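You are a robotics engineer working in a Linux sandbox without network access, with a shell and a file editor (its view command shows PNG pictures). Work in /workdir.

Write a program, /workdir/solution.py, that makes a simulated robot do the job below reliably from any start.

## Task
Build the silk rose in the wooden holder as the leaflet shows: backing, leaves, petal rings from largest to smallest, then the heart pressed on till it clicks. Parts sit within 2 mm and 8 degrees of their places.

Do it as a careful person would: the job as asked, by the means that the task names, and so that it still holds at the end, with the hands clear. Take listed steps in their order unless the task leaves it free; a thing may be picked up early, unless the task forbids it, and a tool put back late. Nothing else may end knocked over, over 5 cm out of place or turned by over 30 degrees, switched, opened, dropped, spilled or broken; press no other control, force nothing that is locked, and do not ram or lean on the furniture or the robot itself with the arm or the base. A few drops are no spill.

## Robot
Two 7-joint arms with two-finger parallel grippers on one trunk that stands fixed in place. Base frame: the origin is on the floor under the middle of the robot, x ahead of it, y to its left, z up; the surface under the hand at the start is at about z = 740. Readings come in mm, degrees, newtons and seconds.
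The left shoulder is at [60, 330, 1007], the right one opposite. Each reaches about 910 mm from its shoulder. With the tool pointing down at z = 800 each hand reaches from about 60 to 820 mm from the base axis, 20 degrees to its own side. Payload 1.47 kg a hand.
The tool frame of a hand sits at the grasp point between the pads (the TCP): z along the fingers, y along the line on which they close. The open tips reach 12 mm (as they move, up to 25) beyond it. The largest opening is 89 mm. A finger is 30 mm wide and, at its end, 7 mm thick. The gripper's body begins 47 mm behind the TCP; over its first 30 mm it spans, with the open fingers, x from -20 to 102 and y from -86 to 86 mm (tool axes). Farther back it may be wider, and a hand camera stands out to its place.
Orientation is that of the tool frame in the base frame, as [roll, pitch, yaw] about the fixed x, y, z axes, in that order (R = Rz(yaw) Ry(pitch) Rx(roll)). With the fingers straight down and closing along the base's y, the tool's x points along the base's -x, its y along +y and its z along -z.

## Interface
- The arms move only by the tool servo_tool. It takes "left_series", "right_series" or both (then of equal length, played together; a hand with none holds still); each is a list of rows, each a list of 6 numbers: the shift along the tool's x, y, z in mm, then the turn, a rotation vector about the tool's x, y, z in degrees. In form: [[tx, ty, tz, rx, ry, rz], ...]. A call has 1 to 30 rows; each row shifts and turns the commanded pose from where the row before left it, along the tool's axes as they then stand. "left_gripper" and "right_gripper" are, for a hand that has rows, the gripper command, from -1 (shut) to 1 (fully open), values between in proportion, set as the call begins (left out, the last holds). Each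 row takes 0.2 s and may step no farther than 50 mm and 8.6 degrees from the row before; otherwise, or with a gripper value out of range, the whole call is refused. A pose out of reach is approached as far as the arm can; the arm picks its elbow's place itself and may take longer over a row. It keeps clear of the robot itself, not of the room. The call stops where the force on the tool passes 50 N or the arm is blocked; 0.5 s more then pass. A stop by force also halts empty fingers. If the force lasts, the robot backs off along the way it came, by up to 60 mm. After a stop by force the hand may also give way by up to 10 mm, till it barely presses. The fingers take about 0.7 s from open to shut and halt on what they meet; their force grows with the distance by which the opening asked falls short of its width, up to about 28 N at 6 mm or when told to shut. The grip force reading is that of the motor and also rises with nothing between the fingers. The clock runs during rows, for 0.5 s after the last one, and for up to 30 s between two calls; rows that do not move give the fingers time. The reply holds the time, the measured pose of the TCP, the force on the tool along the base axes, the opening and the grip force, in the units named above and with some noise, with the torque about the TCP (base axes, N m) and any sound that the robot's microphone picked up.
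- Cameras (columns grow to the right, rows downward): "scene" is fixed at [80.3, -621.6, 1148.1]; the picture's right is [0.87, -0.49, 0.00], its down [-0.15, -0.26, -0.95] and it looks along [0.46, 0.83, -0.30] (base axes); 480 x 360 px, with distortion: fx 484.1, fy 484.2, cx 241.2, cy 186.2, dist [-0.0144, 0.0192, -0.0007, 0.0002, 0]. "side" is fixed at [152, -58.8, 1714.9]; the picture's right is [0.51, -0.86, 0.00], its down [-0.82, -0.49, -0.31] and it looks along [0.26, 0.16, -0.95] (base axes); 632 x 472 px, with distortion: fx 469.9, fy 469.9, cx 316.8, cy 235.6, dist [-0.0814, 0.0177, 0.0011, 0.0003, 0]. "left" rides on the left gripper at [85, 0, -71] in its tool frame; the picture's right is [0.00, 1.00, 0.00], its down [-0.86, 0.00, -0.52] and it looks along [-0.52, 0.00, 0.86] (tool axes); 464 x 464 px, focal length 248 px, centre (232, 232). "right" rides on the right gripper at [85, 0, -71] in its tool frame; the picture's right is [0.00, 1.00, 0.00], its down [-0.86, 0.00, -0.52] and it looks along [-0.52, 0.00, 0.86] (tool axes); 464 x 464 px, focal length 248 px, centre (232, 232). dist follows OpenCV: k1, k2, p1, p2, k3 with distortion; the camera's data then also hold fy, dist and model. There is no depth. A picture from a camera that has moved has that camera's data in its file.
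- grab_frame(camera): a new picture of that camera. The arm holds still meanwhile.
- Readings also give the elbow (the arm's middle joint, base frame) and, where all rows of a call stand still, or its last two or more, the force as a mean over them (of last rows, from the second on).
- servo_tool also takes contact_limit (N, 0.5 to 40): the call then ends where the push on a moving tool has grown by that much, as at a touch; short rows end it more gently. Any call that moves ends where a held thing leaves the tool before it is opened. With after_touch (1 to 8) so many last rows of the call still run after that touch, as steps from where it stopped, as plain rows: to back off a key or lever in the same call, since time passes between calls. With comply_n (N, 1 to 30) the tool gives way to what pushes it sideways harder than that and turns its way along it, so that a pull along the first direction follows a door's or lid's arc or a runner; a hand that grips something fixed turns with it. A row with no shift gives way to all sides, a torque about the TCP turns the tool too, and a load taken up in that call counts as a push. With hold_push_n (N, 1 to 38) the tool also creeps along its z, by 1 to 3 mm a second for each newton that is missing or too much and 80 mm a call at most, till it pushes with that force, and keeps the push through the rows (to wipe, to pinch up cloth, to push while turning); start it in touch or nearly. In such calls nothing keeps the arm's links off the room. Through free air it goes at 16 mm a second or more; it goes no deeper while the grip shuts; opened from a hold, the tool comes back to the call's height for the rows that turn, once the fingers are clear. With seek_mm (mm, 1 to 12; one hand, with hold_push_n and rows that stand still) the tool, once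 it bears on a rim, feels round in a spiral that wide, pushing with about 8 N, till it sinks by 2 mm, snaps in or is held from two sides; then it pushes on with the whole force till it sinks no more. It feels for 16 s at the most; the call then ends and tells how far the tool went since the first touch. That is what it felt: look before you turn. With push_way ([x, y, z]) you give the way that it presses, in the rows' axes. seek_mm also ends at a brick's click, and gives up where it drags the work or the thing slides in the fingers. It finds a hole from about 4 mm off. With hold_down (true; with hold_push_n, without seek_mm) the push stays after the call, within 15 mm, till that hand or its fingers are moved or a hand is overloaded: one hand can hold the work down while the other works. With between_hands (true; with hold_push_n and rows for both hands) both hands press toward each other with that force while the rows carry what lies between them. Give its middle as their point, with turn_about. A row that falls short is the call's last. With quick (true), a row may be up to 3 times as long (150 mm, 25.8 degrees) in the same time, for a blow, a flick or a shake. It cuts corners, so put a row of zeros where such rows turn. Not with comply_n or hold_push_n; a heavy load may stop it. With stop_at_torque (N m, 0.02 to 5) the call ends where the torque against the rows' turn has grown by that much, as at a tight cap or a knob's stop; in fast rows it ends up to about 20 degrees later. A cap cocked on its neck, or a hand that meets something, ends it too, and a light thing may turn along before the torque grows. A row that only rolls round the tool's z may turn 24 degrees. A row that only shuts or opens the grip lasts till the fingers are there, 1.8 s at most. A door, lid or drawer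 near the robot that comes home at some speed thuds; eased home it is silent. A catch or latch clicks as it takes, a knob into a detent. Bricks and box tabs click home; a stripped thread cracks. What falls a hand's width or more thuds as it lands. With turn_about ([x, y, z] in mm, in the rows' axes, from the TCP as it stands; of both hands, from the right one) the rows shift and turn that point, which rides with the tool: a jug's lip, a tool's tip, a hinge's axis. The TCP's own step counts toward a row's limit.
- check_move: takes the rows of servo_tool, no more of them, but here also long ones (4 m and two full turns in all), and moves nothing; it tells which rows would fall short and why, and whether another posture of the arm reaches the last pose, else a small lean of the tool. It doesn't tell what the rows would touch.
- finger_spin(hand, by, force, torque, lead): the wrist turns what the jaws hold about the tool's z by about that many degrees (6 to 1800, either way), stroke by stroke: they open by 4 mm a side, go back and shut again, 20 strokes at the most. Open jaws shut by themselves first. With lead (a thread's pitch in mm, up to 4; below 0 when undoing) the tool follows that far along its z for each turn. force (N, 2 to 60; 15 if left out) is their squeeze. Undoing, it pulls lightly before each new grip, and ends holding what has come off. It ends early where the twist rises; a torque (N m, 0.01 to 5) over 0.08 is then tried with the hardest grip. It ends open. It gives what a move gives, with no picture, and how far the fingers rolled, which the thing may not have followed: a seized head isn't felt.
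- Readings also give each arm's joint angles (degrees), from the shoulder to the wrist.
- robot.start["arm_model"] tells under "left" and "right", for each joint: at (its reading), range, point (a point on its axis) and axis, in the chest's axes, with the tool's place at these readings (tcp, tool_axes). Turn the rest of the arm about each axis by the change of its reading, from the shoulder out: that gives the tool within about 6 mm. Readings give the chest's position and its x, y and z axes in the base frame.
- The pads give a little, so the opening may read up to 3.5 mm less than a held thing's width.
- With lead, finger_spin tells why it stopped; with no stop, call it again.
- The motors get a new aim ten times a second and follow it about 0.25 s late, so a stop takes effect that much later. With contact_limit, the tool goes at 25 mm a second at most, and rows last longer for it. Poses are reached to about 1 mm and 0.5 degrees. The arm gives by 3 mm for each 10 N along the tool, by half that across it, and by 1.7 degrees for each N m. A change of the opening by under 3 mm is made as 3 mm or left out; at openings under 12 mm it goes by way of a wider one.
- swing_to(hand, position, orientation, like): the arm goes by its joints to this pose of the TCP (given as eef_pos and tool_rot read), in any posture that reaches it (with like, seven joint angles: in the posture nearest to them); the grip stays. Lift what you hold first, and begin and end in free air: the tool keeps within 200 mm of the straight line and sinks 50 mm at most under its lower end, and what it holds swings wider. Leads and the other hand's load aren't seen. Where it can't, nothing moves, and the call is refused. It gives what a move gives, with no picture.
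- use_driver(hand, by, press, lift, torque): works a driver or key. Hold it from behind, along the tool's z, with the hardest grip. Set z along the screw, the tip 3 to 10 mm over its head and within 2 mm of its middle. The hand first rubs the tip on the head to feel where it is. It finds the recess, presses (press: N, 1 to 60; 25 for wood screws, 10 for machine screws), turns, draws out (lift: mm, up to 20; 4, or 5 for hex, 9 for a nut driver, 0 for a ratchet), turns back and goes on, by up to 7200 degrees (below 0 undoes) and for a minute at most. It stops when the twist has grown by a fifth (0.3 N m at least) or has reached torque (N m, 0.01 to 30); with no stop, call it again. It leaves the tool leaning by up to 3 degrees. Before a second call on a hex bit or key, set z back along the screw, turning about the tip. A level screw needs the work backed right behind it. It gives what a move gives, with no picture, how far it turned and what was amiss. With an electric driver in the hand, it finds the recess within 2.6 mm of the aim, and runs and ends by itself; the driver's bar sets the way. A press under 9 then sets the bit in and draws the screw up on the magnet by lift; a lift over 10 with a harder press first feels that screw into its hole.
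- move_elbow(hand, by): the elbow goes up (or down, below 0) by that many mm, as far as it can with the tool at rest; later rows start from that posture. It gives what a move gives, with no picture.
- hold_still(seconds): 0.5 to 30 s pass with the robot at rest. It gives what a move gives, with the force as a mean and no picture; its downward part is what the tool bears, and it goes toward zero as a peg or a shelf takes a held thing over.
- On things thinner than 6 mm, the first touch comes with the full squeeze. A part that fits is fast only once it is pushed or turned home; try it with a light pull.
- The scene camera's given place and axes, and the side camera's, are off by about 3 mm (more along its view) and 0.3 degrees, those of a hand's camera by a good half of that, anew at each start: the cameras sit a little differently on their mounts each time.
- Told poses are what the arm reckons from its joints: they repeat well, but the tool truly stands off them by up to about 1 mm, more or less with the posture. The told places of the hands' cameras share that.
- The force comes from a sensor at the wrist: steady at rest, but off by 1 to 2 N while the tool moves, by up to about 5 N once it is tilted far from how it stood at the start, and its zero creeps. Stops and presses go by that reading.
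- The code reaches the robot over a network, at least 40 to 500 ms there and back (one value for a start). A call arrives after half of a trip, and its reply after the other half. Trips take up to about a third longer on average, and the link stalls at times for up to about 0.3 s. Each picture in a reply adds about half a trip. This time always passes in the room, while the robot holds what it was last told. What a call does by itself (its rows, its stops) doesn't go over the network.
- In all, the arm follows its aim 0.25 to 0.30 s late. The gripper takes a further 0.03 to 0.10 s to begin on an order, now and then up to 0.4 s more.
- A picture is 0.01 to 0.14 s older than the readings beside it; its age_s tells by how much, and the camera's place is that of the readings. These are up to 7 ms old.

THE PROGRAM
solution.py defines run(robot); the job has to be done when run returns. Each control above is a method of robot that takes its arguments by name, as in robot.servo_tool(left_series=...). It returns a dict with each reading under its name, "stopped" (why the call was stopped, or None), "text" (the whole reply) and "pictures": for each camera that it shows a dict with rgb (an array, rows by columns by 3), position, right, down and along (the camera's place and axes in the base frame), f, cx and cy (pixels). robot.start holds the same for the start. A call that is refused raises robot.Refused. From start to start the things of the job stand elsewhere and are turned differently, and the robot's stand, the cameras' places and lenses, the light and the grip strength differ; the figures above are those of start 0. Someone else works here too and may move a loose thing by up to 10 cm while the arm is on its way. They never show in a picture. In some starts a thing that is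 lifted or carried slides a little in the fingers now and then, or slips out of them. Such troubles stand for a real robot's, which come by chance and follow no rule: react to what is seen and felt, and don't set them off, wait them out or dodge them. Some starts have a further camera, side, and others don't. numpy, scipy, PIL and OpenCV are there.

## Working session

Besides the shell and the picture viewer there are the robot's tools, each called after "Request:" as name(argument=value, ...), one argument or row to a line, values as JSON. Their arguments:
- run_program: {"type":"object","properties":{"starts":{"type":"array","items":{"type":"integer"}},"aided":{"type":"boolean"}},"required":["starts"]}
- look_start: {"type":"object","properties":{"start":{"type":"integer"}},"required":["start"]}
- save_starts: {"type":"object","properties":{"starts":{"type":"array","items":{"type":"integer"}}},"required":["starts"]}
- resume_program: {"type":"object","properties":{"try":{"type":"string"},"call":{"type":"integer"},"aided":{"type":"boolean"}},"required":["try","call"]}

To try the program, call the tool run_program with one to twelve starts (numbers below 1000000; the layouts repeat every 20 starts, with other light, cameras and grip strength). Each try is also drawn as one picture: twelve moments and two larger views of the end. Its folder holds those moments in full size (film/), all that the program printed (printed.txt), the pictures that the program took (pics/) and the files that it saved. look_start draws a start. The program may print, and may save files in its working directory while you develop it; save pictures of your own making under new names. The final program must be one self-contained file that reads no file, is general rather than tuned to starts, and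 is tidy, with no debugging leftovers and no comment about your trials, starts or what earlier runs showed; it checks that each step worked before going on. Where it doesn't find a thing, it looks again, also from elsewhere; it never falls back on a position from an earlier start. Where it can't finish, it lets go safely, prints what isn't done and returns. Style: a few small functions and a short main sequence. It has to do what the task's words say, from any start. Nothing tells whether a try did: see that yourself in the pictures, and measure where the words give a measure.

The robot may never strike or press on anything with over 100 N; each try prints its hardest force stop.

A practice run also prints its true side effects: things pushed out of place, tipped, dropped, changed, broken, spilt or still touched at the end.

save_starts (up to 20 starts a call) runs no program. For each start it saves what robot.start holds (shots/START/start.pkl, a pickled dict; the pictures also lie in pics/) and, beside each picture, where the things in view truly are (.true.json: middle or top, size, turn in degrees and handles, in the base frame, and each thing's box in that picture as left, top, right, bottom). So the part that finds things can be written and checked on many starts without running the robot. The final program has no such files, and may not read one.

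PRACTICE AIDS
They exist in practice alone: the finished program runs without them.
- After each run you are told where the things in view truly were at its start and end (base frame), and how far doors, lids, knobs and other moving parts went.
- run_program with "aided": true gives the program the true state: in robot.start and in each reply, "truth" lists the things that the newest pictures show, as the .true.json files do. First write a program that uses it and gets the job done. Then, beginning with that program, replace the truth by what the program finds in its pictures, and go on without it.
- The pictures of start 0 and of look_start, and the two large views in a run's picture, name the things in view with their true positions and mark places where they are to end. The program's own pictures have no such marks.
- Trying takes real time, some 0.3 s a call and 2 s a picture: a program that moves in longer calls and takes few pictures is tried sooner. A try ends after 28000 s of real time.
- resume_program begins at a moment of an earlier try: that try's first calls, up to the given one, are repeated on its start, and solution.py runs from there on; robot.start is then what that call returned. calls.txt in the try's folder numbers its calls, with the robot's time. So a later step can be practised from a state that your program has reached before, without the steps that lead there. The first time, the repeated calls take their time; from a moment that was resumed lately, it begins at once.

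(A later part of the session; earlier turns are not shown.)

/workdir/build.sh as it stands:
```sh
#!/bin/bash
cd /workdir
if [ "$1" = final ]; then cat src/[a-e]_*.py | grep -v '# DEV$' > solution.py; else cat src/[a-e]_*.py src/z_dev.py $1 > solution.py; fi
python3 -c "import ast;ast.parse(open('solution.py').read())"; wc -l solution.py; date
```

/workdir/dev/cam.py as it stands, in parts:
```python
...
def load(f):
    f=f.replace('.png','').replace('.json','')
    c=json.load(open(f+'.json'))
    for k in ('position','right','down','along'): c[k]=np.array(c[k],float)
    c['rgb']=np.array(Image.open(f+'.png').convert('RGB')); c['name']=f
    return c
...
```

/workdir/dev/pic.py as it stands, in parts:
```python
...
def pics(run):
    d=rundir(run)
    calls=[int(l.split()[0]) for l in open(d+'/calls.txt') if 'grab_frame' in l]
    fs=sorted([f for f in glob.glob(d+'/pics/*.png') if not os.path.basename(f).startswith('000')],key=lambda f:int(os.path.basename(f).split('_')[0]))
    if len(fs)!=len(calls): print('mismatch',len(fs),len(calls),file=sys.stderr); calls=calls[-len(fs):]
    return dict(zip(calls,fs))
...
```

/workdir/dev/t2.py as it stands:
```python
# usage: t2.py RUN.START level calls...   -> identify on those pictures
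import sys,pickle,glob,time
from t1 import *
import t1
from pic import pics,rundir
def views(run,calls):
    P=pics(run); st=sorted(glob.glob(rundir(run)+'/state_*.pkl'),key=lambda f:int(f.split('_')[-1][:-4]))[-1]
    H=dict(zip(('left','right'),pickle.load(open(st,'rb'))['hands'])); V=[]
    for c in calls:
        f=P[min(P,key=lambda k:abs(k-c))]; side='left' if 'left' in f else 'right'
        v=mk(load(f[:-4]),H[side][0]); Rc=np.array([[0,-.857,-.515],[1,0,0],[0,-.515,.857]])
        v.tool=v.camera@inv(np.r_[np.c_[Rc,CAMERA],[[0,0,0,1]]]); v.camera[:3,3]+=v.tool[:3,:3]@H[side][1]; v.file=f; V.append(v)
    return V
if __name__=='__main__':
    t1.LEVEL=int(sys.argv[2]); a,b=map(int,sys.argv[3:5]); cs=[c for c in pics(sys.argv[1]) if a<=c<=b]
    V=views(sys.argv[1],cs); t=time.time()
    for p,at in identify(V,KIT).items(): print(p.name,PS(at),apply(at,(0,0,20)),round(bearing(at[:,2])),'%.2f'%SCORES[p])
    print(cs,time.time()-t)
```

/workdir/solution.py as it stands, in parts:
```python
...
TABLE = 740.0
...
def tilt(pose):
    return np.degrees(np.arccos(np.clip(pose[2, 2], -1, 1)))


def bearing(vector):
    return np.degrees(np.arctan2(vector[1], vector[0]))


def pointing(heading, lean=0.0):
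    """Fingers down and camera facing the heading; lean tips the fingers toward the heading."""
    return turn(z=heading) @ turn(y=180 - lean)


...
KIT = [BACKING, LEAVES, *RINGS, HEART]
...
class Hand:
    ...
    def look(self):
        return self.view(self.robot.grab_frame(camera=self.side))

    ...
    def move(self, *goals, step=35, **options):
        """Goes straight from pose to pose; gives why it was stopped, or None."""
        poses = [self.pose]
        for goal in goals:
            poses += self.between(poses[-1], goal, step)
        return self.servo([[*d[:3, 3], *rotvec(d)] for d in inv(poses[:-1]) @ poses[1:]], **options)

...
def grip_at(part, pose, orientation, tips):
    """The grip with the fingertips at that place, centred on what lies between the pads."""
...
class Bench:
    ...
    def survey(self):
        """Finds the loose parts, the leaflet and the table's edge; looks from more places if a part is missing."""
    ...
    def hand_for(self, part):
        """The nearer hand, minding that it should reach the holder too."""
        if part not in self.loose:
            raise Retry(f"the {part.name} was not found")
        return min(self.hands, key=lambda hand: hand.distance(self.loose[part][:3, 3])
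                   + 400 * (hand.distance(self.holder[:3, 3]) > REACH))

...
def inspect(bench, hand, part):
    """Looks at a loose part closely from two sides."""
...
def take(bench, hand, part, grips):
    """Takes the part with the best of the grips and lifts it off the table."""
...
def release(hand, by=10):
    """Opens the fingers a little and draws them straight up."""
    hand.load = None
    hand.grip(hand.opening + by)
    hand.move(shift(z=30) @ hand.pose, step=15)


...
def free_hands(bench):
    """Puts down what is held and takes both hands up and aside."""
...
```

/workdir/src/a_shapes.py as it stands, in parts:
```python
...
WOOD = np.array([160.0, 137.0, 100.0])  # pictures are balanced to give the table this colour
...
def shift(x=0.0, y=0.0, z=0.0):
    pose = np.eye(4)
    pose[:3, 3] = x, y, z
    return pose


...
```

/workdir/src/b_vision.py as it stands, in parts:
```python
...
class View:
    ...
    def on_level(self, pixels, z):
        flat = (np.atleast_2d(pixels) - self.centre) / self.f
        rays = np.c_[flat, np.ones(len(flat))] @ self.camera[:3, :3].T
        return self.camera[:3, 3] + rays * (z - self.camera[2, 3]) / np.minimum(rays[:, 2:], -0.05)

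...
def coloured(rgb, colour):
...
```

```bash
cd /workdir && for s in 48 49 52 53 54 57; do echo == $s; cut -c1-200 runs/023_start$s/log.txt | grep -v "post area\|rim\|lowered\|aim \|after\|stops so far: [0-9]*, the hardest at 50 N'\]\|short \|survey\|held \[\|     \[(" | awk '/DROP|RETRY/{p=4} p>0{print; p--}' | awk '!seen[substr($0,index($0,"]")+1,45)]++' ; done
```

```text
== 48
[60] DROP backing [475.3, 174.1, 874.7] 0.0
[60] RETRY mount the left hand did not arrive: dropped
[75] backing [475.5 174.2 740.1] yaw 0.5 tilt 0.0 0.87 moved 1 [([476.0, 174.0, 760.0], -79.0, 0, [740.0, 780.0])]
[81]   grip left head 90 room 3 width 5.4 4.8
[98] leaf collar [381.6  68.9 739.9] yaw 30.3 tilt 0.2 0.89 moved 1 [([395.0, 76.0, 747.0], 120.0, 0, [740.0, 755.0])]
[109] DROP leaf collar [569.5, 191.7, 874.2] 0.0
[124] leaf collar [576.9 202.4 759.7] yaw 162.3 tilt 167.0 0.56 moved 2 [([582.0, 188.0, 753.0], -168.0, 167, [729.0, 777.0])]
[132]   grip left head 150 room 7 width 64.6 13.2
[134] RETRY mount the fingers missed the leaf collar
[149] leaf collar [587.1 216.4 752.7] yaw 151.0 tilt 179.5 0.63 moved 0 [([586.0, 201.0, 747.0], -179.0, 180, [740.0, 755.0])]
[154] RETRY mount the leaf collar has moved
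[169] leaf collar [587.1 216.2 752.7] yaw 151.0 tilt 179.6 0.62 moved 0 [([586.0, 201.0, 747.0], -179.0, 180, [740.0, 755.0])]
[177]   grip left head 102 room 1 width 64.8 0.0
[194] leaf collar [583.9 219.4 752.9] yaw 153.4 tilt 179.6 0.63 moved 0 [([585.0, 204.0, 747.0], -177.0, 180, [740.0, 755.0])]
[214] leaf collar [583.7 219.5 752.7] yaw 153.4 tilt 179.6 0.64 moved 0 [([585.0, 204.0, 747.0], -177.0, 180, [740.0, 755.0])]
[234] leaf collar [583.8 219.6 752.5] yaw 153.4 tilt 179.7 0.65 moved 0 [([585.0, 204.0, 747.0], -177.0, 180, [740.0, 755.0])]
[257] leaf collar [583.8 219.5 752.6] yaw 153.4 tilt 179.8 0.66 moved 0 [([585.0, 204.0, 747.0], -177.0, 180, [740.0, 755.0])]
[265] DONE False
== 49
[61] DROP backing [408.0, -54.4, 851.0] 0.0
[61] RETRY mount the right hand did not arrive: dropped
[78] backing [398.5 -99.8 739.6] yaw 4.5 tilt 0.0 0.87 moved 0 [([399.0, -99.0, 760.0], 165.0, 0, [740.0, 780.0])]
[84]   grip right head -116 room 37 width 5.4 4.8
[107] leaf collar [404.  403.  739.9] yaw -13.2 tilt 0.2 0.86 moved 0 [([418.0, 400.0, 747.0], 77.0, 0, [740.0, 755.0])]
[117] DROP leaf collar [464.4, 243.5, 843.4] 0.0
[117] RETRY mount the left hand did not arrive: dropped
[135] leaf collar [456.2 214.  741.3] yaw 80.6 tilt 11.7 0.73 moved 0 [([466.0, 204.0, 747.0], 50.0, 12, [726.0, 769.0])]
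[141]   grip left head 81 room 12 width 30.9 28.4
[144] RETRY mount the leaf collar sits askew in the fingers
[146]   laid [369.1 182.  740.6] yaw 58.9 tilt 12.3 head 60 room 46 -1.4
[166] leaf collar [369.3 182.7 739.8] yaw 58.6 tilt 0.3 0.93 moved 1 [([376.0, 170.0, 747.0], 29.0, 0, [740.0, 755.0])]
[173]   grip left head 59 room 42 width 30.9 28.4
[226] DROP large petal ring [405.6, 90.7, 860.5] 0.0
[243] large petal ring [395.3  87.5 740. ] yaw 23.9 tilt 0.5 0.85 moved 1 [([395.0, 88.0, 752.0], 124.0, 0, [740.0, 763.0])]
[249]   grip left head 150 room 6 width 72.3 71.2
[249]   draw [-8.9  4.6]
[278] DROP medium petal ring [446.1, -93.8, 848.8] 0.0
[293] medium petal ring [458.  -62.7 740.3] yaw 28.0 tilt 0.2 0.91 moved 1 [([458.0, -63.0, 753.0], 143.0, 0, [740.0, 766.0])]
[300]   grip right head -98 room 22 width 62.1 62.4
[301]    ! ['stopped in row 3 (right hand): the held thing left the tool; the commanded pose is now the measured one']
[301] RETRY mount the right hand did not arrive: stopped in row 3 (right hand): the held thing left the tool; the commanded pose is now the measured one
[302]    ! ['stopped in row 1 (right hand): the held thing left the tool; the commanded pose is now the measured one']
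[317] medium petal ring [457.9 -62.5 740. ] yaw 41.6 tilt 0.3 0.91 moved 1 [([458.0, -62.0, 753.0], 156.0, 0, [740.0, 766.0])]
[323]   grip right head -120 room 25 width 62.1 61.6
[345] smallish petal ring [482.3 293.6 739.7] yaw 36.6 tilt 0.2 0.90 moved 1 [([481.0, 294.0, 754.0], -15.0, 0, [740.0, 768.0])]
[424] RETRY mount there is no room to grip the heart
[444] heart [446.   14.1 748.5] yaw 149.0 tilt 90.0 0.66 moved 2 [([429.0, 16.0, 750.0], -99.0, 92, [735.0, 765.0])]
[465] heart [445.6  14.1 748.5] yaw 171.2 tilt 90.0 0.77 moved 1 [([429.0, 16.0, 750.0], -99.0, 92, [735.0, 765.0])]
[498] heart [445.6  14.  748.5] yaw 172.6 tilt 90.0 0.68 moved 1 [([429.0, 16.0, 750.0], -99.0, 92, [735.0, 765.0])]
[531] heart [445.8  14.1 748.5] yaw 178.4 tilt 90.0 0.69 moved 1 [([429.0, 16.0, 750.0], -99.0, 92, [735.0, 765.0])]
[564] heart [446.   14.4 748.4] yaw 149.5 tilt 90.0 0.63 moved 2 [([429.0, 16.0, 750.0], -99.0, 92, [735.0, 765.0])]
[597] heart [445.8  14.2 748.5] yaw 174.7 tilt 90.0 0.70 moved 1 [([429.0, 16.0, 750.0], -99.0, 92, [735.0, 765.0])]
[630] heart [445.7  13.9 748.5] yaw 77.4 tilt 90.0 0.70 moved 2 [([429.0, 16.0, 750.0], -99.0, 92, [735.0, 765.0])]
[634] DONE False
== 52
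[41] RETRY clear_away the large petal ring has moved
[56] backing [490.3 -82.  740.1] yaw 1.5 tilt 0.0 0.88 moved 0 [([489.0, -83.0, 760.0], -118.0, 0, [740.0, 779.0])]
[62]   grip right head -118 room 22 width 5.4 5.0
[66] DROP backing [443.0, -95.1, 827.7] 0.0
[66] RETRY mount the right hand did not arrive: dropped
[81] backing [460.4 -96.  740. ] yaw -1.9 tilt 0.0 0.88 moved 0 [([459.0, -96.0, 760.0], -114.0, 0, [740.0, 780.0])]
[87]   grip right head -122 room 14 width 5.4 5.0
[89]    ! ['stopped in row 8 (right hand): the held thing left the tool; the commanded pose is now the measured one']
[89] RETRY mount the right hand did not arrive: stopped in row 8 (right hand): the held thing left the tool; the commanded pose is now the measured one
[104] backing [ 405.7 -152.2  740. ] yaw 1.2 tilt 0.1 0.87 moved 1 [([405.0, -153.0, 760.0], -89.0, 0, [740.0, 780.0])]
[110]   grip right head -119 room 31 width 5.4 5.0
[129] leaf collar [367.1 162.  739.5] yaw 69.3 tilt 0.1 0.96 moved 1 [([372.0, 175.0, 747.0], 159.0, 0, [740.0, 755.0])]
[139] DROP leaf collar [471.7, 41.7, 874.9] 0.0
[139] RETRY mount the left hand did not arrive: dropped
[155] leaf collar [470.5  37.7 739.5] yaw 47.6 tilt 0.1 0.95 moved 1 [([481.0, 48.0, 747.0], 137.0, 0, [740.0, 755.0])]
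[161]   grip left head 48 room 12 width 30.9 28.7
[181] largest petal ring [ 533.3 -340.3  739.4] yaw 41.7 tilt 0.7 0.85 moved 1 [([534.0, -340.0, 750.0], 128.0, 0, [740.0, 759.0])]
[213] RETRY mount the left hand did not arrive: stopped in row 6 (left hand): the held thing left the tool; the commanded pose is now the measured one
[228] large petal ring [359.2  29.5 739.7] yaw -2.7 tilt 0.2 0.94 moved 1 [([359.0, 29.0, 752.0], -119.0, 0, [740.0, 763.0])]
[234]   grip left head 123 room 16 width 72.3 73.3
[260] medium petal ring [ 366.3 -255.3  740.3] yaw 1.2 tilt 0.6 0.90 moved 0 [([365.0, -256.0, 753.0], 44.0, 0, [740.0, 766.0])]
[270] DROP medium petal ring [379.1, -144.4, 863.1] 0.0
[284] medium petal ring [ 376.4 -115.9  740.4] yaw 76.7 tilt 0.6 0.91 moved 0 [([375.0, -117.0, 753.0], 48.0, 0, [740.0, 766.0])]
[290]   grip right head -121 room 16 width 62.1 62.0
[330] smallish petal ring [524.1 266.1 739.6] yaw 10.6 tilt 0.3 0.92 moved 1 [([524.0, 265.0, 754.0], -41.0, 0, [740.0, 768.0])]
[340] DROP smallish petal ring [407.0, 35.9, 875.1] 0.0
[355] smallish petal ring [438.  124.2 765.7] yaw 170.0 tilt 179.3 0.81 moved 2 [([438.0, 123.0, 754.0], -49.0, 179, [739.0, 768.0])]
[361]   grip left head 120 room 21 width 45.8 0.0
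[363] RETRY mount the fingers missed the smallish petal ring
[378] smallish petal ring [420.7 164.5 765.7] yaw 169.1 tilt 179.6 0.82 moved 1 [([420.0, 164.0, 754.0], -49.0, 179, [739.0, 768.0])]
[385]    ! ['stopped in row 3 (left hand): the held thing left the tool; the commanded pose is now the measured one']
[385]   grip left head 120 room 32 width 45.3 0.0
[403] smallish petal ring [402.3 198.8 765.5] yaw 133.6 tilt 178.0 0.81 moved 1 [([403.0, 198.0, 754.0], -85.0, 179, [739.0, 768.0])]
[409]   grip left head 120 room 37 width 46.3 0.0
[426] smallish petal ring [371.  234.7 765.4] yaw 103.6 tilt 178.7 0.82 moved 1 [([371.0, 233.0, 754.0], -115.0, 179, [739.0, 768.0])]
[432]   grip left head 120 room 62 width 45.8 40.3
[433]    ! ['stopped in row 2 (left hand): the held thing left the tool; the commanded pose is now the measured one']
[448] smallish petal ring [355.6 266.  766. ] yaw 127.5 tilt 178.0 0.82 moved 1 [([356.0, 264.0, 754.0], -91.0, 179, [739.0, 768.0])]
[454]   grip left head 120 room 73 width 46.9 39.6
[470] smallish petal ring [341.8 288.8 766. ] yaw 116.0 tilt 177.3 0.81 moved 1 [([342.0, 287.0, 754.0], -103.0, 179, [739.0, 768.0])]
[476]   grip left head 90 room 105 width 45.7 0.0
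[493] smallish petal ring [344.4 329.1 765.9] yaw 125.8 tilt 177.5 0.81 moved 1 [([345.0, 327.0, 754.0], -93.0, 179, [739.0, 768.0])]
[499]   grip left head 90 room 120 width 46.1 0.0
[502] DONE False
== 53
[73] DROP leaf collar [535.6, 46.5, 855.5] 0.0
[73] RETRY mount the left hand did not arrive: dropped
[91] leaf collar [539.3  58.8 740.2] yaw 66.4 tilt 0.2 0.94 moved 0 [([548.0, 46.0, 747.0], 36.0, 0, [740.0, 755.0])]
[98]   grip left head 66 room 31 width 30.9 29.2
[116] largest petal ring [ 466.8 -338.7  738.6] yaw 30.3 tilt 0.7 0.85 moved 0 [([468.0, -338.0, 750.0], 116.0, 0, [740.0, 759.0])]
[127] DROP largest petal ring [504.0, -196.2, 846.8] 0.0
[127] RETRY mount the right hand did not arrive: dropped
[144] largest petal ring [ 491.6 -225.3  739.1] yaw 31.9 tilt 0.1 0.84 moved 0 [([492.0, -224.0, 750.0], 118.0, 0, [740.0, 759.0])]
[150]   grip right head -130 room 12 width 83.9 82.9
[171] large petal ring [429.3 225.3 740.4] yaw -1.6 tilt 0.4 0.93 moved 0 [([428.0, 225.0, 752.0], -118.0, 0, [740.0, 763.0])]
[208] DROP medium petal ring [481.5, -126.9, 876.1] 0.0
[225] medium petal ring [ 473.5 -121.6  739.8] yaw 35.6 tilt 0.4 0.89 moved 1 [([473.0, -121.0, 753.0], 78.0, 0, [740.0, 766.0])]
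[232]   grip right head -126 room 1 width 62.1 63.3
[252] smallish petal ring [529.4 214.  740. ] yaw 80.0 tilt 0.2 0.89 moved 0 [([529.0, 213.0, 754.0], 28.0, 0, [740.0, 768.0])]
[262] DROP smallish petal ring [509.4, 55.8, 865.8] 0.0
[277] smallish petal ring [470.4 119.6 766.1] yaw 175.7 tilt 178.5 0.81 moved 2 [([470.0, 118.0, 754.0], 47.0, 179, [739.0, 768.0])]
[283]   grip left head 120 room 85 width 48.3 0.0
[285] RETRY mount the fingers missed the smallish petal ring
[303] smallish petal ring [483.3  88.3 766.1] yaw 141.1 tilt 179.5 0.80 moved 2 [([483.0, 87.0, 754.0], 13.0, 179, [739.0, 768.0])]
[310]   grip left head 120 room 66 width 49.3 0.0
[328] smallish petal ring [499.2  62.2 766. ] yaw 145.3 tilt 179.3 0.80 moved 2 [([498.0, 61.0, 754.0], 17.0, 179, [739.0, 768.0])]
[334]   grip left head 120 room 47 width 48.4 0.0
[351] smallish petal ring [513.2  37.4 766.1] yaw 152.0 tilt 179.0 0.82 moved 0 [([513.0, 37.0, 754.0], 24.0, 178, [739.0, 769.0])]
[358]   grip left head 120 room 30 width 48.0 46.6
[362]   laid [490.6 108.1 766.5] yaw 153.8 tilt 87.7 head 60 room 19 1.7
[435] DROP smallest petal ring [460.5, -114.5, 873.5] 0.0
[449] smallest petal ring [418.7 -80.7 746.3] yaw -152.5 tilt 59.5 0.73 moved 1 [([411.0, -73.0, 753.0], -22.0, 56, [730.0, 777.0])]
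[455]   grip right head -44 room 17 width 32.7 32.9
[458]   laid [417.5 -99.2 740.4] yaw 126.7 tilt 0.6 head -110 room 29 -1.9
[513] DROP heart [409.8, -260.9, 794.6] 0.0
[528] heart [ 398.2 -246.   749.1] yaw -123.4 tilt 90.1 0.89 moved 1 [([407.0, -232.0, 750.0], -27.0, 92, [737.0, 763.0])]
[536]   grip right head -126 room 7 width 17.7 19.6
[539]   laid [ 397.4 -240.8  741.1] yaw 119.9 tilt 0.4 head -60 room 104 1.2
== 54
[62] DROP smallish petal ring [358.7, 160.8, 799.2] 0.0
[62] RETRY clear_away the left hand did not arrive: dropped
[76] backing [316.6 -49.1 739.8] yaw -0.1 tilt 0.0 0.89 moved 1 [([316.0, -49.0, 760.0], 146.0, 0, [740.0, 779.0])]
[83]   grip right head -120 room 16 width 5.4 4.7
[86]    ! ['heard: thud']
[87] DROP backing [373.6, -23.1, 875.4] 0.0
[87] RETRY mount the right hand did not arrive: dropped
[101] backing [377.8 -16.5 740.1] yaw 2.2 tilt 0.0 0.89 moved 1 [([378.0, -16.0, 760.0], 142.0, 0, [740.0, 780.0])]
[107]   grip right head -118 room 26 width 5.4 4.7
[126] leaf collar [297.3 246.9 740.2] yaw 18.5 tilt 0.2 0.94 moved 1 [([311.0, 251.0, 747.0], 108.0, 0, [740.0, 755.0])]
[137] DROP leaf collar [417.7, 173.7, 850.2] 0.0
[137] RETRY mount the left hand did not arrive: dropped
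[152] leaf collar [418.4 144.8 740.2] yaw -21.9 tilt 0.3 0.91 moved 1 [([432.0, 139.0, 747.0], 68.0, 0, [740.0, 755.0])]
[152] RETRY mount there is no room to grip the leaf collar
[168] leaf collar [418.2 145.  740.1] yaw -21.9 tilt 0.4 0.90 moved 0 [([432.0, 139.0, 747.0], 68.0, 0, [740.0, 755.0])]
[184] leaf collar [418.3 144.9 740.4] yaw 98.1 tilt 0.2 0.91 moved 1 [([432.0, 139.0, 747.0], 68.0, 0, [740.0, 755.0])]
[199] leaf collar [418.2 145.  740.3] yaw 98.1 tilt 0.3 0.91 moved 0 [([432.0, 139.0, 747.0], 68.0, 0, [740.0, 755.0])]
[215] leaf collar [418.2 144.8 740.5] yaw 98.1 tilt 0.2 0.91 moved 0 [([432.0, 139.0, 747.0], 68.0, 0, [740.0, 755.0])]
[231] leaf collar [418.2 144.8 740.5] yaw -21.9 tilt 0.2 0.91 moved 0 [([432.0, 139.0, 747.0], 68.0, 0, [740.0, 755.0])]
[247] leaf collar [418.1 144.9 740.3] yaw -21.9 tilt 0.3 0.91 moved 0 [([432.0, 139.0, 747.0], 68.0, 0, [740.0, 755.0])]
[248] DONE False
== 57
[62] DROP small petal ring [396.6, 210.4, 810.5] 0.0
[62] RETRY clear_away the left hand did not arrive: dropped
[80] backing [300.9  27.5 740. ] yaw 1.6 tilt 0.0 0.88 moved 1 [([300.0, 27.0, 760.0], 45.0, 0, [740.0, 779.0])]
[86]   grip left head 122 room 20 width 5.4 4.9
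[110] leaf collar [401.4 314.4 740. ] yaw 89.1 tilt 0.5 0.90 moved 0 [([388.0, 306.0, 747.0], -61.0, 0, [740.0, 755.0])]
[120] DROP leaf collar [469.4, 190.3, 874.1] 0.0
[120] RETRY mount the left hand did not arrive: dropped
[136] leaf collar [478.  186.  739.5] yaw 60.7 tilt 0.1 0.90 moved 1 [([462.0, 185.0, 747.0], -90.0, 0, [740.0, 755.0])]
[142]   grip left head 181 room 7 width 30.9 28.9
[168] largest petal ring [ 335.7 -145.5  738.9] yaw 9.8 tilt 0.8 0.85 moved 1 [([336.0, -147.0, 750.0], 24.0, 0, [740.0, 759.0])]
[205] DROP large petal ring [416.7, 178.1, 865.1] 0.0
[220] large petal ring [417.2 185.6 740.2] yaw 58.8 tilt 0.4 0.86 moved 0 [([416.0, 185.0, 752.0], -58.0, 0, [740.0, 763.0])]
[226]   grip left head 113 room 16 width 72.3 72.6
[244] medium petal ring [ 481.8 -170.2  739.6] yaw 60.7 tilt 0.4 0.91 moved 1 [([481.0, -171.0, 753.0], 175.0, 0, [740.0, 766.0])]
[280] DROP smallish petal ring [381.0, 299.4, 840.9] 0.0
[295] smallish petal ring [385.9 300.2 739.7] yaw 25.2 tilt 0.2 0.87 moved 0 [([385.0, 299.0, 754.0], -117.0, 0, [740.0, 768.0])]
[302]   grip left head 70 room 13 width 49.9 50.5
[319] small petal ring [387.5 246.4 739.3] yaw 77.5 tilt 0.2 0.88 moved 0 [([387.0, 245.0, 754.0], -122.0, 0, [740.0, 768.0])]
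[354] DROP smallest petal ring [445.5, 19.1, 875.3] 0.0
[354] RETRY mount the right hand did not arrive: dropped
[369] smallest petal ring [494.4  36.3 746.1] yaw -166.5 tilt 60.1 0.75 moved 1 [([486.0, 27.0, 753.0], -148.0, 59, [730.0, 776.0])]
[369] RETRY mount there is no room to grip the smallest petal ring
[385] smallest petal ring [494.3  36.5 746. ] yaw -166.9 tilt 60.3 0.76 moved 1 [([486.0, 27.0, 753.0], -148.0, 59, [730.0, 776.0])]
[401] smallest petal ring [494.3  36.5 745.6] yaw -166.4 tilt 60.3 0.76 moved 1 [([486.0, 27.0, 753.0], -148.0, 59, [730.0, 776.0])]
[417] smallest petal ring [494.7  36.5 745.6] yaw -166.7 tilt 60.4 0.75 moved 1 [([486.0, 27.0, 753.0], -148.0, 59, [730.0, 776.0])]
[433] smallest petal ring [494.4  36.5 745.8] yaw -166.6 tilt 60.4 0.77 moved 1 [([486.0, 27.0, 753.0], -148.0, 59, [730.0, 776.0])]
[451] smallest petal ring [494.5  36.6 746.2] yaw -165.4 tilt 60.7 0.74 moved 1 [([486.0, 27.0, 753.0], -148.0, 59, [730.0, 776.0])]
[467] smallest petal ring [494.3  36.3 746.2] yaw -166.1 tilt 60.5 0.76 moved 1 [([486.0, 27.0, 753.0], -148.0, 59, [730.0, 776.0])]
[468] DONE False
```

```bash
cd /workdir && cat dev/yaw.py dev/fake.py dev/resume.py dev/ed.py dev/pic.py; ls runs/024_start100 runs/021_start21; OMP_NUM_THREADS=1 python3 dev/yaw.py runs/021* runs/022* runs/024* 2>&1 | tail -40
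```

```text
import sys,re,glob,os
names=['leaf collar','largest petal ring','large petal ring','medium petal ring','smallish petal ring','small petal ring','smallest petal ring']
per=dict(zip(names,[120,72,72,72,90,90,120]))
for d in sys.argv[1:]:
    f=d+'/log.txt' if os.path.exists(d+'/log.txt') else d+'/printed.txt'
    cur=None; R={}; hy=''
    for l in open(f):
        m=re.match(r'\[\d+\] ([a-z ]+) \[',l)
        if m and m[1] in names+['heart','backing']: cur=m[1]
        if 'cal right' in l: hy=re.search(r'yaw (\S+)',l)[1]
        m=re.search(r'\[\(\[.*?\], (\S+), (\d+),',l)
        if m and cur in per:
            e=round((float(m[1])+90+per[cur]/2)%per[cur]-per[cur]/2)
            if re.match(r'\[\d+\]     \[',l): R[cur]=[e]
            if 'after' in l and cur in R: R[cur].append(e)
    print(os.path.basename(d),'holder',hy,' '.join('%s:%s'%(k[:8].split()[0],'>'.join(map(str,v))) for k,v in R.items()))
import sys,pickle,glob
from pic import rundir
exec(''.join(open('/workdir/src/'+f).read() for f in ['a_shapes.py','b_vision.py','c_hand.py','d_bench.py','e_steps.py','z_dev.py']))
def restore(run,call):
    d=pickle.load(open(rundir(run)+f'/state_{call}.pkl','rb')); d.pop('centre',None)
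    names={p.name:p for p in KIT}
    bench=Bench.__new__(Bench); bench.hands=[]
    for side,(gain,mnt) in zip(("left","right"),d.pop("hands")):
        h=Hand.__new__(Hand); h.side,h.sign,h.gain,h.mount,h.load=side,1 if side=="left" else -1,gain,mnt,None
        h.shoulder=np.array([60,330*h.sign]); h.heard_click=False; bench.hands.append(h)
    bench.__dict__.update(d)
    bench.loose={names[k]:v for k,v in d["loose"].items()}; bench.built=[names[k] for k in d["built"]]
    return bench
# usage: resume.py RUN.START STATECALL body.py  -> builds solution.py whose run restores the bench and runs the body
import sys,pickle,base64,subprocess,textwrap
from pic import rundir
d=pickle.load(open(rundir(sys.argv[1])+f'/state_{sys.argv[2]}.pkl','rb'))
open('/tmp/extra.py','w').write(f'''
def run(robot):
    import pickle, base64
    robot = Spy(robot); Spy.n = {sys.argv[4] if len(sys.argv)>4 else sys.argv[2]}
    d = pickle.loads(base64.b64decode({base64.b64encode(pickle.dumps(d))!r}))
    names = {{p.name: p for p in KIT}}
    bench = Bench.__new__(Bench); bench.hands = []; bench.robot = robot
    for side, (gain, mnt) in zip(("left", "right"), d.pop("hands")):
        h = Hand.__new__(Hand); h.robot, h.side, h.sign, h.gain, h.mount, h.load = robot, side, 1 if side == "left" else -1, gain, mnt, None
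        h.shoulder, h.heard_click = np.array([60, 330 * h.sign]), False; h.read(robot.start); bench.hands.append(h)
    d.pop('centre'); bench.__dict__.update(d)
    bench.loose = {{names[k]: v for k, v in d["loose"].items()}}; bench.built = [names[k] for k in d["built"]]
'''+textwrap.indent(open(sys.argv[3]).read(),'    '))
subprocess.run(['/workdir/build.sh','/tmp/extra.py'])
def sub(f,a,b):
    f='/workdir/src/'+f; s=open(f).read(); assert s.count(a)==1,(f,a,s.count(a)); open(f,'w').write(s.replace(a,b))
def block(f,start,end,new):
    f='/workdir/src/'+f; s=open(f).read(); i=s.index(start); j=s.index(end,i+1) if end else len(s); open(f,'w').write(s[:i]+new+s[j:])
A,B,C,D,E='a_shapes.py','b_vision.py','c_hand.py','d_bench.py','e_steps.py'
import sys,glob,os
def rundir(run):
    r,_,s=str(run).partition('.')
    return glob.glob(f'/workdir/runs/{int(r):03d}_'+(f'start{s}' if s else '*'))[0]
def pics(run):
    d=rundir(run)
    calls=[int(l.split()[0]) for l in open(d+'/calls.txt') if 'grab_frame' in l]
    fs=sorted([f for f in glob.glob(d+'/pics/*.png') if not os.path.basename(f).startswith('000')],key=lambda f:int(os.path.basename(f).split('_')[0]))
    if len(fs)!=len(calls): print('mismatch',len(fs),len(calls),file=sys.stderr); calls=calls[-len(fs):]
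    return dict(zip(calls,fs))
if __name__=='__main__':
    P=pics(sys.argv[1]); print(*[P[min(P,key=lambda c:abs(c-int(k)))] for k in sys.argv[2:]])
runs/021_start21:
calls.txt
film
film.png
log.txt
pics
printed.txt
solution.py
state_0.pkl
state_10.pkl
state_103.pkl
state_136.pkl
state_160.pkl
state_187.pkl
state_20.pkl
state_219.pkl
state_243.pkl
state_267.pkl
state_31.pkl
state_334.pkl
state_47.pkl
state_76.pkl

runs/024_start100:
calls.txt
film
film.png
pics
printed.txt
solution.py
021_start21 holder -1.0 leaf:-1>-1 largest:-2>-2 large:0>0 medium:-1>0 smallish:1>-2 small:0>-2 smallest:-1>-2
021_start22 holder 0.0 leaf:0>0 largest:-1>-2 large:0>0 medium:-1>0 smallish:2>2 small:2>1 smallest:0>-1
021_start23 holder 0.0 leaf:0>3 largest:-1>0 large:0>1 medium:1>1 smallish:1>2 small:2>1 smallest:1>2
021_start24 holder 0.5 leaf:1>1 largest:0>0 large:1>0 medium:1>2 smallish:0>2 small:3>3 smallest:3>2
021_start25 holder -0.5 leaf:0>0 largest:-1>-1 large:0>1 medium:0>0 smallish:-1>1 small:0>3 smallest:0>-1
021_start27 holder 0.0 leaf:0>0 largest:-3>-2 large:-1>0 medium:0>-1 smallish:3>5 small:2>1 smallest:0>0
021_start28 holder -1.0 leaf:1>1 largest:-2>-2 large:-1>-1 medium:-1>0 smallish:2>-1 small:1>0 smallest:2>1
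021_start29 holder -1.0 leaf:-1>-1 largest:-1>-2 large:-1>-1 medium:-1>0 smallish:0>1 small:0>-1 smallest:1>0
021_start31 holder -0.5 leaf:-1>-1 largest:-2>-1 large:1>1 medium:0>1 smallish:2>-3 small:2>1 smallest:2>1
021_start32 holder -0.5 leaf:0>0 largest:-2>-1 large:0>0 medium:0>1 smallish:0>1 small:2>1 smallest:0>-1
021_start33 holder 0.0 leaf:0>0 largest:-1>-2 large:1>1 medium:0>1 smallish:0>1 small:1>2 smallest:0>-1
021_start34 holder -1.0 leaf:-1>-1 largest:-1>-2 large:-1>-1 medium:0>0 smallish:-2>0 small:-1>-2 smallest:2>-2
022_start40 holder 0.0 leaf:0>0 largest:-1>-2 large:0>0 medium:-1>0 smallish:4>0 small:-1>-1 smallest:1>-1
022_start43 holder 1.0 leaf:1>1 largest:0>1 large:1>1 medium:2>2 smallish:0>2 small:3>3 smallest:1>0
022_start45 holder -1.0 leaf:-1>-1 largest:-2>0 large:0>0 medium:0>0 smallish:-1>1 small:-1>0 smallest:-1>-2
022_start46 holder -1.5 leaf:-1>-1 largest:-3>-3 large:-1>-1 medium:-2>-1 smallish:-2>-1 small:1>1 smallest:1>0
022_start50 holder -0.5 leaf:-1>-1 largest:-2>-2 large:0>0 medium:0>0 smallish:4>1 small:-5>-5 smallest:0>-2
022_start51 holder 0.5 leaf:1>1 largest:-1>-1 large:1>1 medium:1>1 smallish:3>0 small:3>2>-28 smallest:4>1
022_start55 holder -0.5 leaf:-1>-1 largest:-1>-1 large:0>0 medium:0>-2 smallish:3>1 small:1>1 smallest:1>1
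022_start56 holder -0.5 leaf:-1>-1 largest:-1>-1 large:-1>0 medium:0>1 smallish:-1>0 small:2>0 smallest:3>0
022_start57 holder -0.5 leaf:-1>-1 largest:-1>-2
022_start58 holder -0.5 leaf:0>-1 largest:-2>-4 large:0>1 medium:0>0 smallish:0>1 small:0>0 smallest:0>-2
024_start100 holder  
024_start101 holder  
024_start102 holder  
```

```bash
cd /workdir && cat dev/mont.py; ls runs/024_start100/pics/*.png | wc -l; cat > /tmp/p.py <<'E'
import sys,json,glob,os
sys.path.insert(0,'/workdir/dev')
from pic import pics
P=pics(sys.argv[1])
for c,f in P.items():
    j=json.load(open(f[:-4]+'.json'))
    p=j['position']
    if abs(p[0]-516)<25 and abs(p[1]-100)<25 and p[2]<1000: print(c,f,p)
E
python3 /tmp/p.py 24.100; sed -n 120,175p runs/024_start100/calls.txt | cut -c1-120
```

```text
import sys
from PIL import Image
# usage: mont.py out cols scale rot files...
out,cols,scale,rot=sys.argv[1],int(sys.argv[2]),float(sys.argv[3]),int(sys.argv[4]); fs=sys.argv[5:]
crop=None
if ',' in fs[0]: crop=tuple(map(int,fs[0].split(','))); fs=fs[1:]
from PIL import ImageDraw
ims=[Image.open(f).convert('RGB') for f in fs]
if crop: ims=[i.crop(crop) for i in ims]
ims=[i.rotate(rot) for i in ims]
w=int(max(i.width for i in ims)*scale); h=int(max(i.height for i in ims)*scale)
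W=Image.new('RGB',(w*cols,h*((len(ims)+cols-1)//cols)))
for k,im in enumerate(ims):
    W.paste(im.resize((int(im.width*scale),int(im.height*scale)),Image.LANCZOS),((k%cols)*w,(k//cols)*h))
    ImageDraw.Draw(W).text(((k%cols)*w+3,(k//cols)*h+3),fs[k].split('/')[-1],fill=(0,255,255))
W.point(lambda v:int((v/255)**.6*255)).save(out,quality=88)
88
13 /workdir/runs/024_start100/pics/017_right.png [517.6, 124.0, 895.6]
59 /workdir/runs/024_start100/pics/076_left.png [515.9, 99.1, 944.9]
68 /workdir/runs/024_start100/pics/087_left.png [516.8, 98.7, 944.5]
82 /workdir/runs/024_start100/pics/103_left.png [525.1, 114.6, 943.7]
92 /workdir/runs/024_start100/pics/115_left.png [515.5, 99.2, 944.5]
124 /workdir/runs/024_start100/pics/153_right.png [516.4, 99.6, 945.8]
138 /workdir/runs/024_start100/pics/168_right.png [516.0, 100.1, 945.9]
152 /workdir/runs/024_start100/pics/184_left.png [515.5, 99.3, 945.6]
169 /workdir/runs/024_start100/pics/202_left.png [516.7, 99.9, 944.4]
182 /workdir/runs/024_start100/pics/216_left.png [517.0, 98.9, 945.0]
192 /workdir/runs/024_start100/pics/227_left.png [516.5, 99.0, 945.1]
205 /workdir/runs/024_start100/pics/241_left.png [514.9, 98.8, 944.0]
215 /workdir/runs/024_start100/pics/252_left.png [515.8, 98.9, 944.7]
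229 /workdir/runs/024_start100/pics/267_right.png [516.2, 99.7, 946.2]
246 /workdir/runs/024_start100/pics/285_right.png [516.0, 100.2, 946.2]
259 /workdir/runs/024_start100/pics/299_right.png [517.5, 100.2, 945.5]
272 /workdir/runs/024_start100/pics/313_right.png [515.8, 100.4, 945.8]
319 /workdir/runs/024_start100/pics/363_left.png [517.4, 97.8, 945.8]
120 251.6 s grab_frame
121 253.5 s servo_tool
122 254.9 s servo_tool
123 258.4 s servo_tool
124 258.7 s grab_frame
125 260.2 s servo_tool
126 261.5 s servo_tool
127 262.5 s servo_tool
128 263.7 s servo_tool
129 264.7 s servo_tool
130 265.8 s servo_tool
131 266.8 s servo_tool
132 271.0 s servo_tool
133 272.0 s servo_tool
134 273.8 s servo_tool
135 275.4 s servo_tool
136 276.8 s servo_tool
137 279.2 s servo_tool
138 279.4 s grab_frame
139 283.6 s servo_tool
140 287.0 s servo_tool
141 287.3 s grab_frame
142 291.4 s servo_tool
143 291.6 s grab_frame
144 295.5 s servo_tool
145 296.9 s servo_tool
146 297.1 s grab_frame
147 299.2 s servo_tool
148 299.5 s grab_frame
149 301.8 s servo_tool
150 303.2 s servo_tool
151 306.3 s servo_tool
152 306.5 s grab_frame
153 308.1 s servo_tool
154 309.3 s servo_tool
155 310.3 s servo_tool
156 311.3 s servo_tool
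157 312.3 s servo_tool
158 313.3 s servo_tool
159 314.3 s servo_tool
160 315.3 s servo_tool
161 316.3 s servo_tool
162 317.5 s servo_tool
163 321.1 s servo_tool
164 322.1 s servo_tool
165 323.9 s servo_tool
166 325.7 s servo_tool
167 327.3 s servo_tool
168 329.5 s servo_tool
169 329.7 s grab_frame
170 334.0 s servo_tool
171 334.2 s grab_frame
172 338.4 s servo_tool
173 338.6 s grab_frame
174 343.9 s servo_tool
175 345.3 s servo_tool
```

```bash
cd /workdir && P=runs/024_start100/pics; python3 dev/mont.py v/a.jpg 4 0.8 0 $P/103_left.png $P/115_left.png $P/153_right.png $P/168_right.png $P/184_left.png $P/227_left.png $P/313_right.png $P/363_left.png; cat dev/t5.py | head -30
```

```text
from fake import *
import t2,time
from pic import pics
def mkv(v): return View(v.rgb,v.camera,v.f,v.centre)
def test(run,a,c):
    st=max(int(f.split('_')[-1][:-4]) for f in glob.glob(rundir(run)+'/state_*.pkl') if int(f.split('_')[-1][:-4])<=a)
    b=restore(run,st); V=[mkv(v) for v in t2.views(run,[k for k in pics(run) if a<=k<=c])]; t=time.time()
    want=[p for p in KIT if p not in b.built]; F=b.find(V,want)
    print(run,len(V),'%.1fs'%(time.time()-t),'missing',[p.name for p in want if p not in F],[(p.name[:8],at[:2,3].round().tolist(),round(tilt(at)),round(float(SCORES[p]),2)) for p,at in F.items()])
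    return b,F
if __name__=='__main__':
  for a in (('22.57',172,181),('22.46',154,164),('16.19',21,31),('21.25',21,32),('22.55',333,342),('13.11',78,88)): test(*a)
```

View /workdir/v/a.jpg

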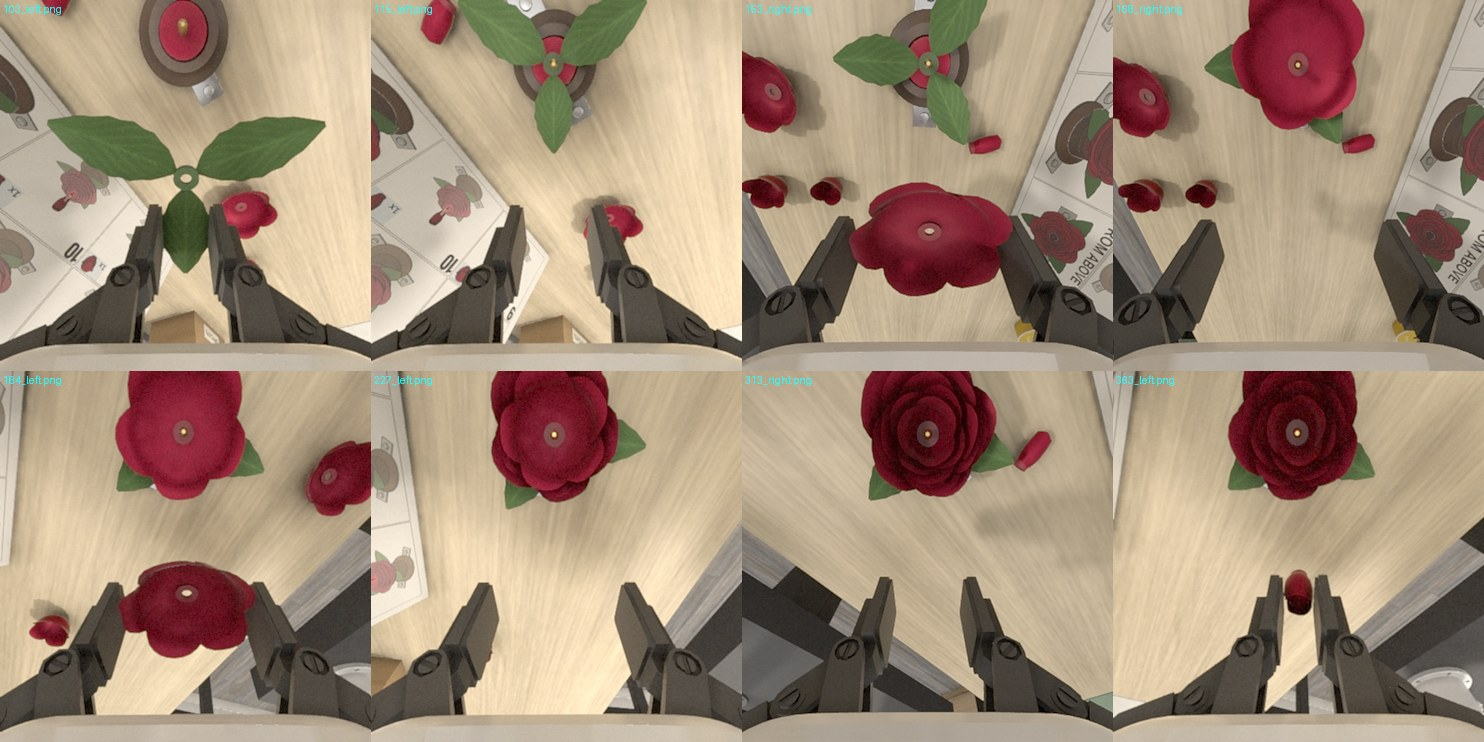

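```bash
cd /workdir/dev && cat t2.py | head -30; cat > /tmp/p.py <<'E'
import sys,json
sys.path.insert(0,'/workdir/dev')
from fake import *
from pic import pics
from PIL import Image
P=pics('24.100')
for c in (92,124,138,152,169,192,215,246,272,319):
    f=P[c]; j=json.load(open(f[:-4]+'.json'))
    cam=shift(*j['position']); cam[:3,:3]=np.c_[j['right'],j['down'],j['along']]
    rgb=np.array(Image.open(f).convert('RGB')).astype(np.float32)
    rgb*=WOOD/np.median(rgb[200:260,100:160],axis=(0,1))
    v=View(rgb.astype(np.float32),cam,j['f'],np.array([j['cx'],j['cy']])-.5)
    s=v.on_level(np.argwhere(coloured(v.rgb,'green'))[:,::-1],785)[:,:2]-[516,100]
    s=s[(norm(s,axis=1)>50)&(norm(s,axis=1)<68)]
    print(c,len(s),np.degrees(np.angle(np.exp(3j*np.arctan2(s[:,1],s[:,0])).mean()*-1))/3)
E
OMP_NUM_THREADS=1 python3 /tmp/p.py; sed -n 272,320p ../runs/024_start100/calls.txt | tr '\n' ';'
```

```text
# usage: t2.py RUN.START level calls...   -> identify on those pictures
import sys,pickle,glob,time
from t1 import *
import t1
from pic import pics,rundir
def views(run,calls):
    P=pics(run); st=sorted(glob.glob(rundir(run)+'/state_*.pkl'),key=lambda f:int(f.split('_')[-1][:-4]))[-1]
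    H=dict(zip(('left','right'),pickle.load(open(st,'rb'))['hands'])); V=[]
    for c in calls:
        f=P[min(P,key=lambda k:abs(k-c))]; side='left' if 'left' in f else 'right'
        v=mk(load(f[:-4]),H[side][0]); Rc=np.array([[0,-.857,-.515],[1,0,0],[0,-.515,.857]])
        v.tool=v.camera@inv(np.r_[np.c_[Rc,CAMERA],[[0,0,0,1]]]); v.camera[:3,3]+=v.tool[:3,:3]@H[side][1]; v.file=f; V.append(v)
    return V
if __name__=='__main__':
    t1.LEVEL=int(sys.argv[2]); a,b=map(int,sys.argv[3:5]); cs=[c for c in pics(sys.argv[1]) if a<=c<=b]
    V=views(sys.argv[1],cs); t=time.time()
    for p,at in identify(V,KIT).items(): print(p.name,PS(at),apply(at,(0,0,20)),round(bearing(at[:,2])),'%.2f'%SCORES[p])
    print(cs,time.time()-t)
92 2363 1.4691931759343175
124 1082 1.6084908464253196
138 1149 3.4025496199909657
152 879 3.848797111633312
169 889 4.56390151332307
192 908 5.719960870588207
215 892 5.150180253402607
246 970 6.523909999004136
272 1047 6.534428415046974
319 853 5.20561666464632
272 501.5 s grab_frame;273 505.6 s servo_tool;274 510.8 s servo_tool;275 511.1 s grab_frame;276 515.2 s servo_tool;277 515.4 s grab_frame;278 518.3 s servo_tool;279 519.7 s servo_tool;280 519.9 s grab_frame;281 522.0 s servo_tool;282 522.3 s grab_frame;283 524.2 s servo_tool;284 525.6 s servo_tool;285 530.3 s servo_tool;286 533.6 s servo_tool;287 535.4 s servo_tool;288 536.8 s servo_tool;289 539.3 s servo_tool;290 539.6 s grab_frame;291 543.7 s servo_tool;292 543.9 s grab_frame;293 547.6 s servo_tool;294 549.0 s servo_tool;295 549.2 s grab_frame;296 551.4 s servo_tool;297 551.6 s grab_frame;298 553.5 s servo_tool;299 555.0 s servo_tool;300 559.7 s servo_tool;301 561.1 s move_elbow;302 564.3 s servo_tool;303 566.1 s servo_tool;304 567.5 s servo_tool;305 574.2 s servo_tool;306 575.5 s move_elbow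;307 575.7 s grab_frame;308 579.8 s servo_tool;309 581.4 s move_elbow;310 581.7 s grab_frame;311 585.3 s servo_tool;312 586.5 s servo_tool;313 586.8 s grab_frame;314 588.7 s servo_tool;315 589.0 s grab_frame;316 591.1 s servo_tool;317 592.5 s servo_tool;318 596.0 s servo_tool;319 596.3 s grab_frame;320 598.0 s servo_tool;
```

```bash
cd /workdir && cp solution.py dev/final_v1.py && ls runs/023_start42/*.pkl runs/023_start52/*.pkl runs/023_start41/*.pkl runs/023_start48/*.pkl| tr '\n' ' '; cat > /tmp/body.py <<'E'
part = [p for p in KIT if p not in bench.built][0]
free_hands(bench); bench.survey()
for height, lean, off in ((9, 35, 0), (9, -55, 0), (6, 35, 0), (6, -55, 1), (0.7, 35, 0), (0.7, -55, 0), (9, 35, 1), (12, 35, 0), (0.7, 35, 1)):
    try:
        hand = bench.hand_for(part); inspect(bench, hand, part); pose = bench.loose[part]
        if tilt(pose) < 150: break
        first, step = {3: (30, 60), 4: (0, 90), 5: (18, 36)}[part.fold]
        grips = []
        for angle in range(first + off * step // 2, 360, step):
            tool = pointing(bearing(pose[:, 0]) + angle, lean)
            edge = tool[:3, 0] * np.sign(tool[2, 0])
            grips.append(grip_at(part, pose, tool, np.r_[pose[:2, 3], TABLE + height] + edge * 15))
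        LOG("TRIAL", height, lean, off)
        take(bench, hand, part, grips)
        hand.look(); LOG("  lifted", hand.opening, TR(part))
        hand.move(shift(z=-20) @ hand.pose, step=2, contact_limit=3); release(hand)
    except Retry as e:
        LOG("  FAIL", e); hand.load = None
        if part not in bench.loose: bench.loose[part] = pose
E
cd dev; python3 resume.py 23.42 $(ls ../runs/023_start42/*.pkl | sed 's/.*_//;s/.pkl//' | sort -n | tail -2 | head -1) /tmp/body.py 209
```

```text
runs/023_start41/state_0.pkl runs/023_start41/state_10.pkl runs/023_start41/state_113.pkl runs/023_start41/state_141.pkl runs/023_start41/state_166.pkl runs/023_start41/state_191.pkl runs/023_start41/state_20.pkl runs/023_start41/state_241.pkl runs/023_start41/state_266.pkl runs/023_start41/state_31.pkl runs/023_start41/state_411.pkl runs/023_start41/state_57.pkl runs/023_start42/state_0.pkl runs/023_start42/state_10.pkl runs/023_start42/state_142.pkl runs/023_start42/state_194.pkl runs/023_start42/state_20.pkl runs/023_start42/state_33.pkl runs/023_start42/state_371.pkl runs/023_start42/state_60.pkl runs/023_start42/state_87.pkl runs/023_start48/state_0.pkl runs/023_start48/state_19.pkl runs/023_start48/state_263.pkl runs/023_start48/state_30.pkl runs/023_start48/state_46.pkl runs/023_start48/state_9.pkl runs/023_start48/state_94.pkl runs/023_start52/state_0.pkl runs/023_start52/state_1.pkl runs/023_start52/state_10.pkl runs/023_start52/state_124.pkl runs/023_start52/state_176.pkl runs/023_start52/state_200.pkl runs/023_start52/state_23.pkl runs/023_start52/state_255.pkl runs/023_start52/state_325.pkl runs/023_start52/state_33.pkl runs/023_start52/state_501.pkl runs/023_start52/state_52.pkl 1114 solution.py
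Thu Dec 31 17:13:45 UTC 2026
```

```bash
cd /workdir && ls runs | tail -4 && tail -25 solution.py | cut -c1-160
```

```text
023_start59
024_start100
024_start101
024_start102
    bench = Bench.__new__(Bench); bench.hands = []; bench.robot = robot
    for side, (gain, mnt) in zip(("left", "right"), d.pop("hands")):
        h = Hand.__new__(Hand); h.robot, h.side, h.sign, h.gain, h.mount, h.load = robot, side, 1 if side == "left" else -1, gain, mnt, None
        h.shoulder, h.heard_click = np.array([60, 330 * h.sign]), False; h.read(robot.start); bench.hands.append(h)
    d.pop('centre'); bench.__dict__.update(d)
    bench.loose = {names[k]: v for k, v in d["loose"].items()}; bench.built = [names[k] for k in d["built"]]
    part = [p for p in KIT if p not in bench.built][0]
    free_hands(bench); bench.survey()
    for height, lean, off in ((9, 35, 0), (9, -55, 0), (6, 35, 0), (6, -55, 1), (0.7, 35, 0), (0.7, -55, 0), (9, 35, 1), (12, 35, 0), (0.7, 35, 1)):
        try:
            hand = bench.hand_for(part); inspect(bench, hand, part); pose = bench.loose[part]
            if tilt(pose) < 150: break
            first, step = {3: (30, 60), 4: (0, 90), 5: (18, 36)}[part.fold]
            grips = []
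            for angle in range(first + off * step // 2, 360, step):
                tool = pointing(bearing(pose[:, 0]) + angle, lean)
                edge = tool[:3, 0] * np.sign(tool[2, 0])
                grips.append(grip_at(part, pose, tool, np.r_[pose[:2, 3], TABLE + height] + edge * 15))
            LOG("TRIAL", height, lean, off)
            take(bench, hand, part, grips)
            hand.look(); LOG("  lifted", hand.opening, TR(part))
            hand.move(shift(z=-20) @ hand.pose, step=2, contact_limit=3); release(hand)
        except Retry as e:
            LOG("  FAIL", e); hand.load = None
            if part not in bench.loose: bench.loose[part] = pose
```

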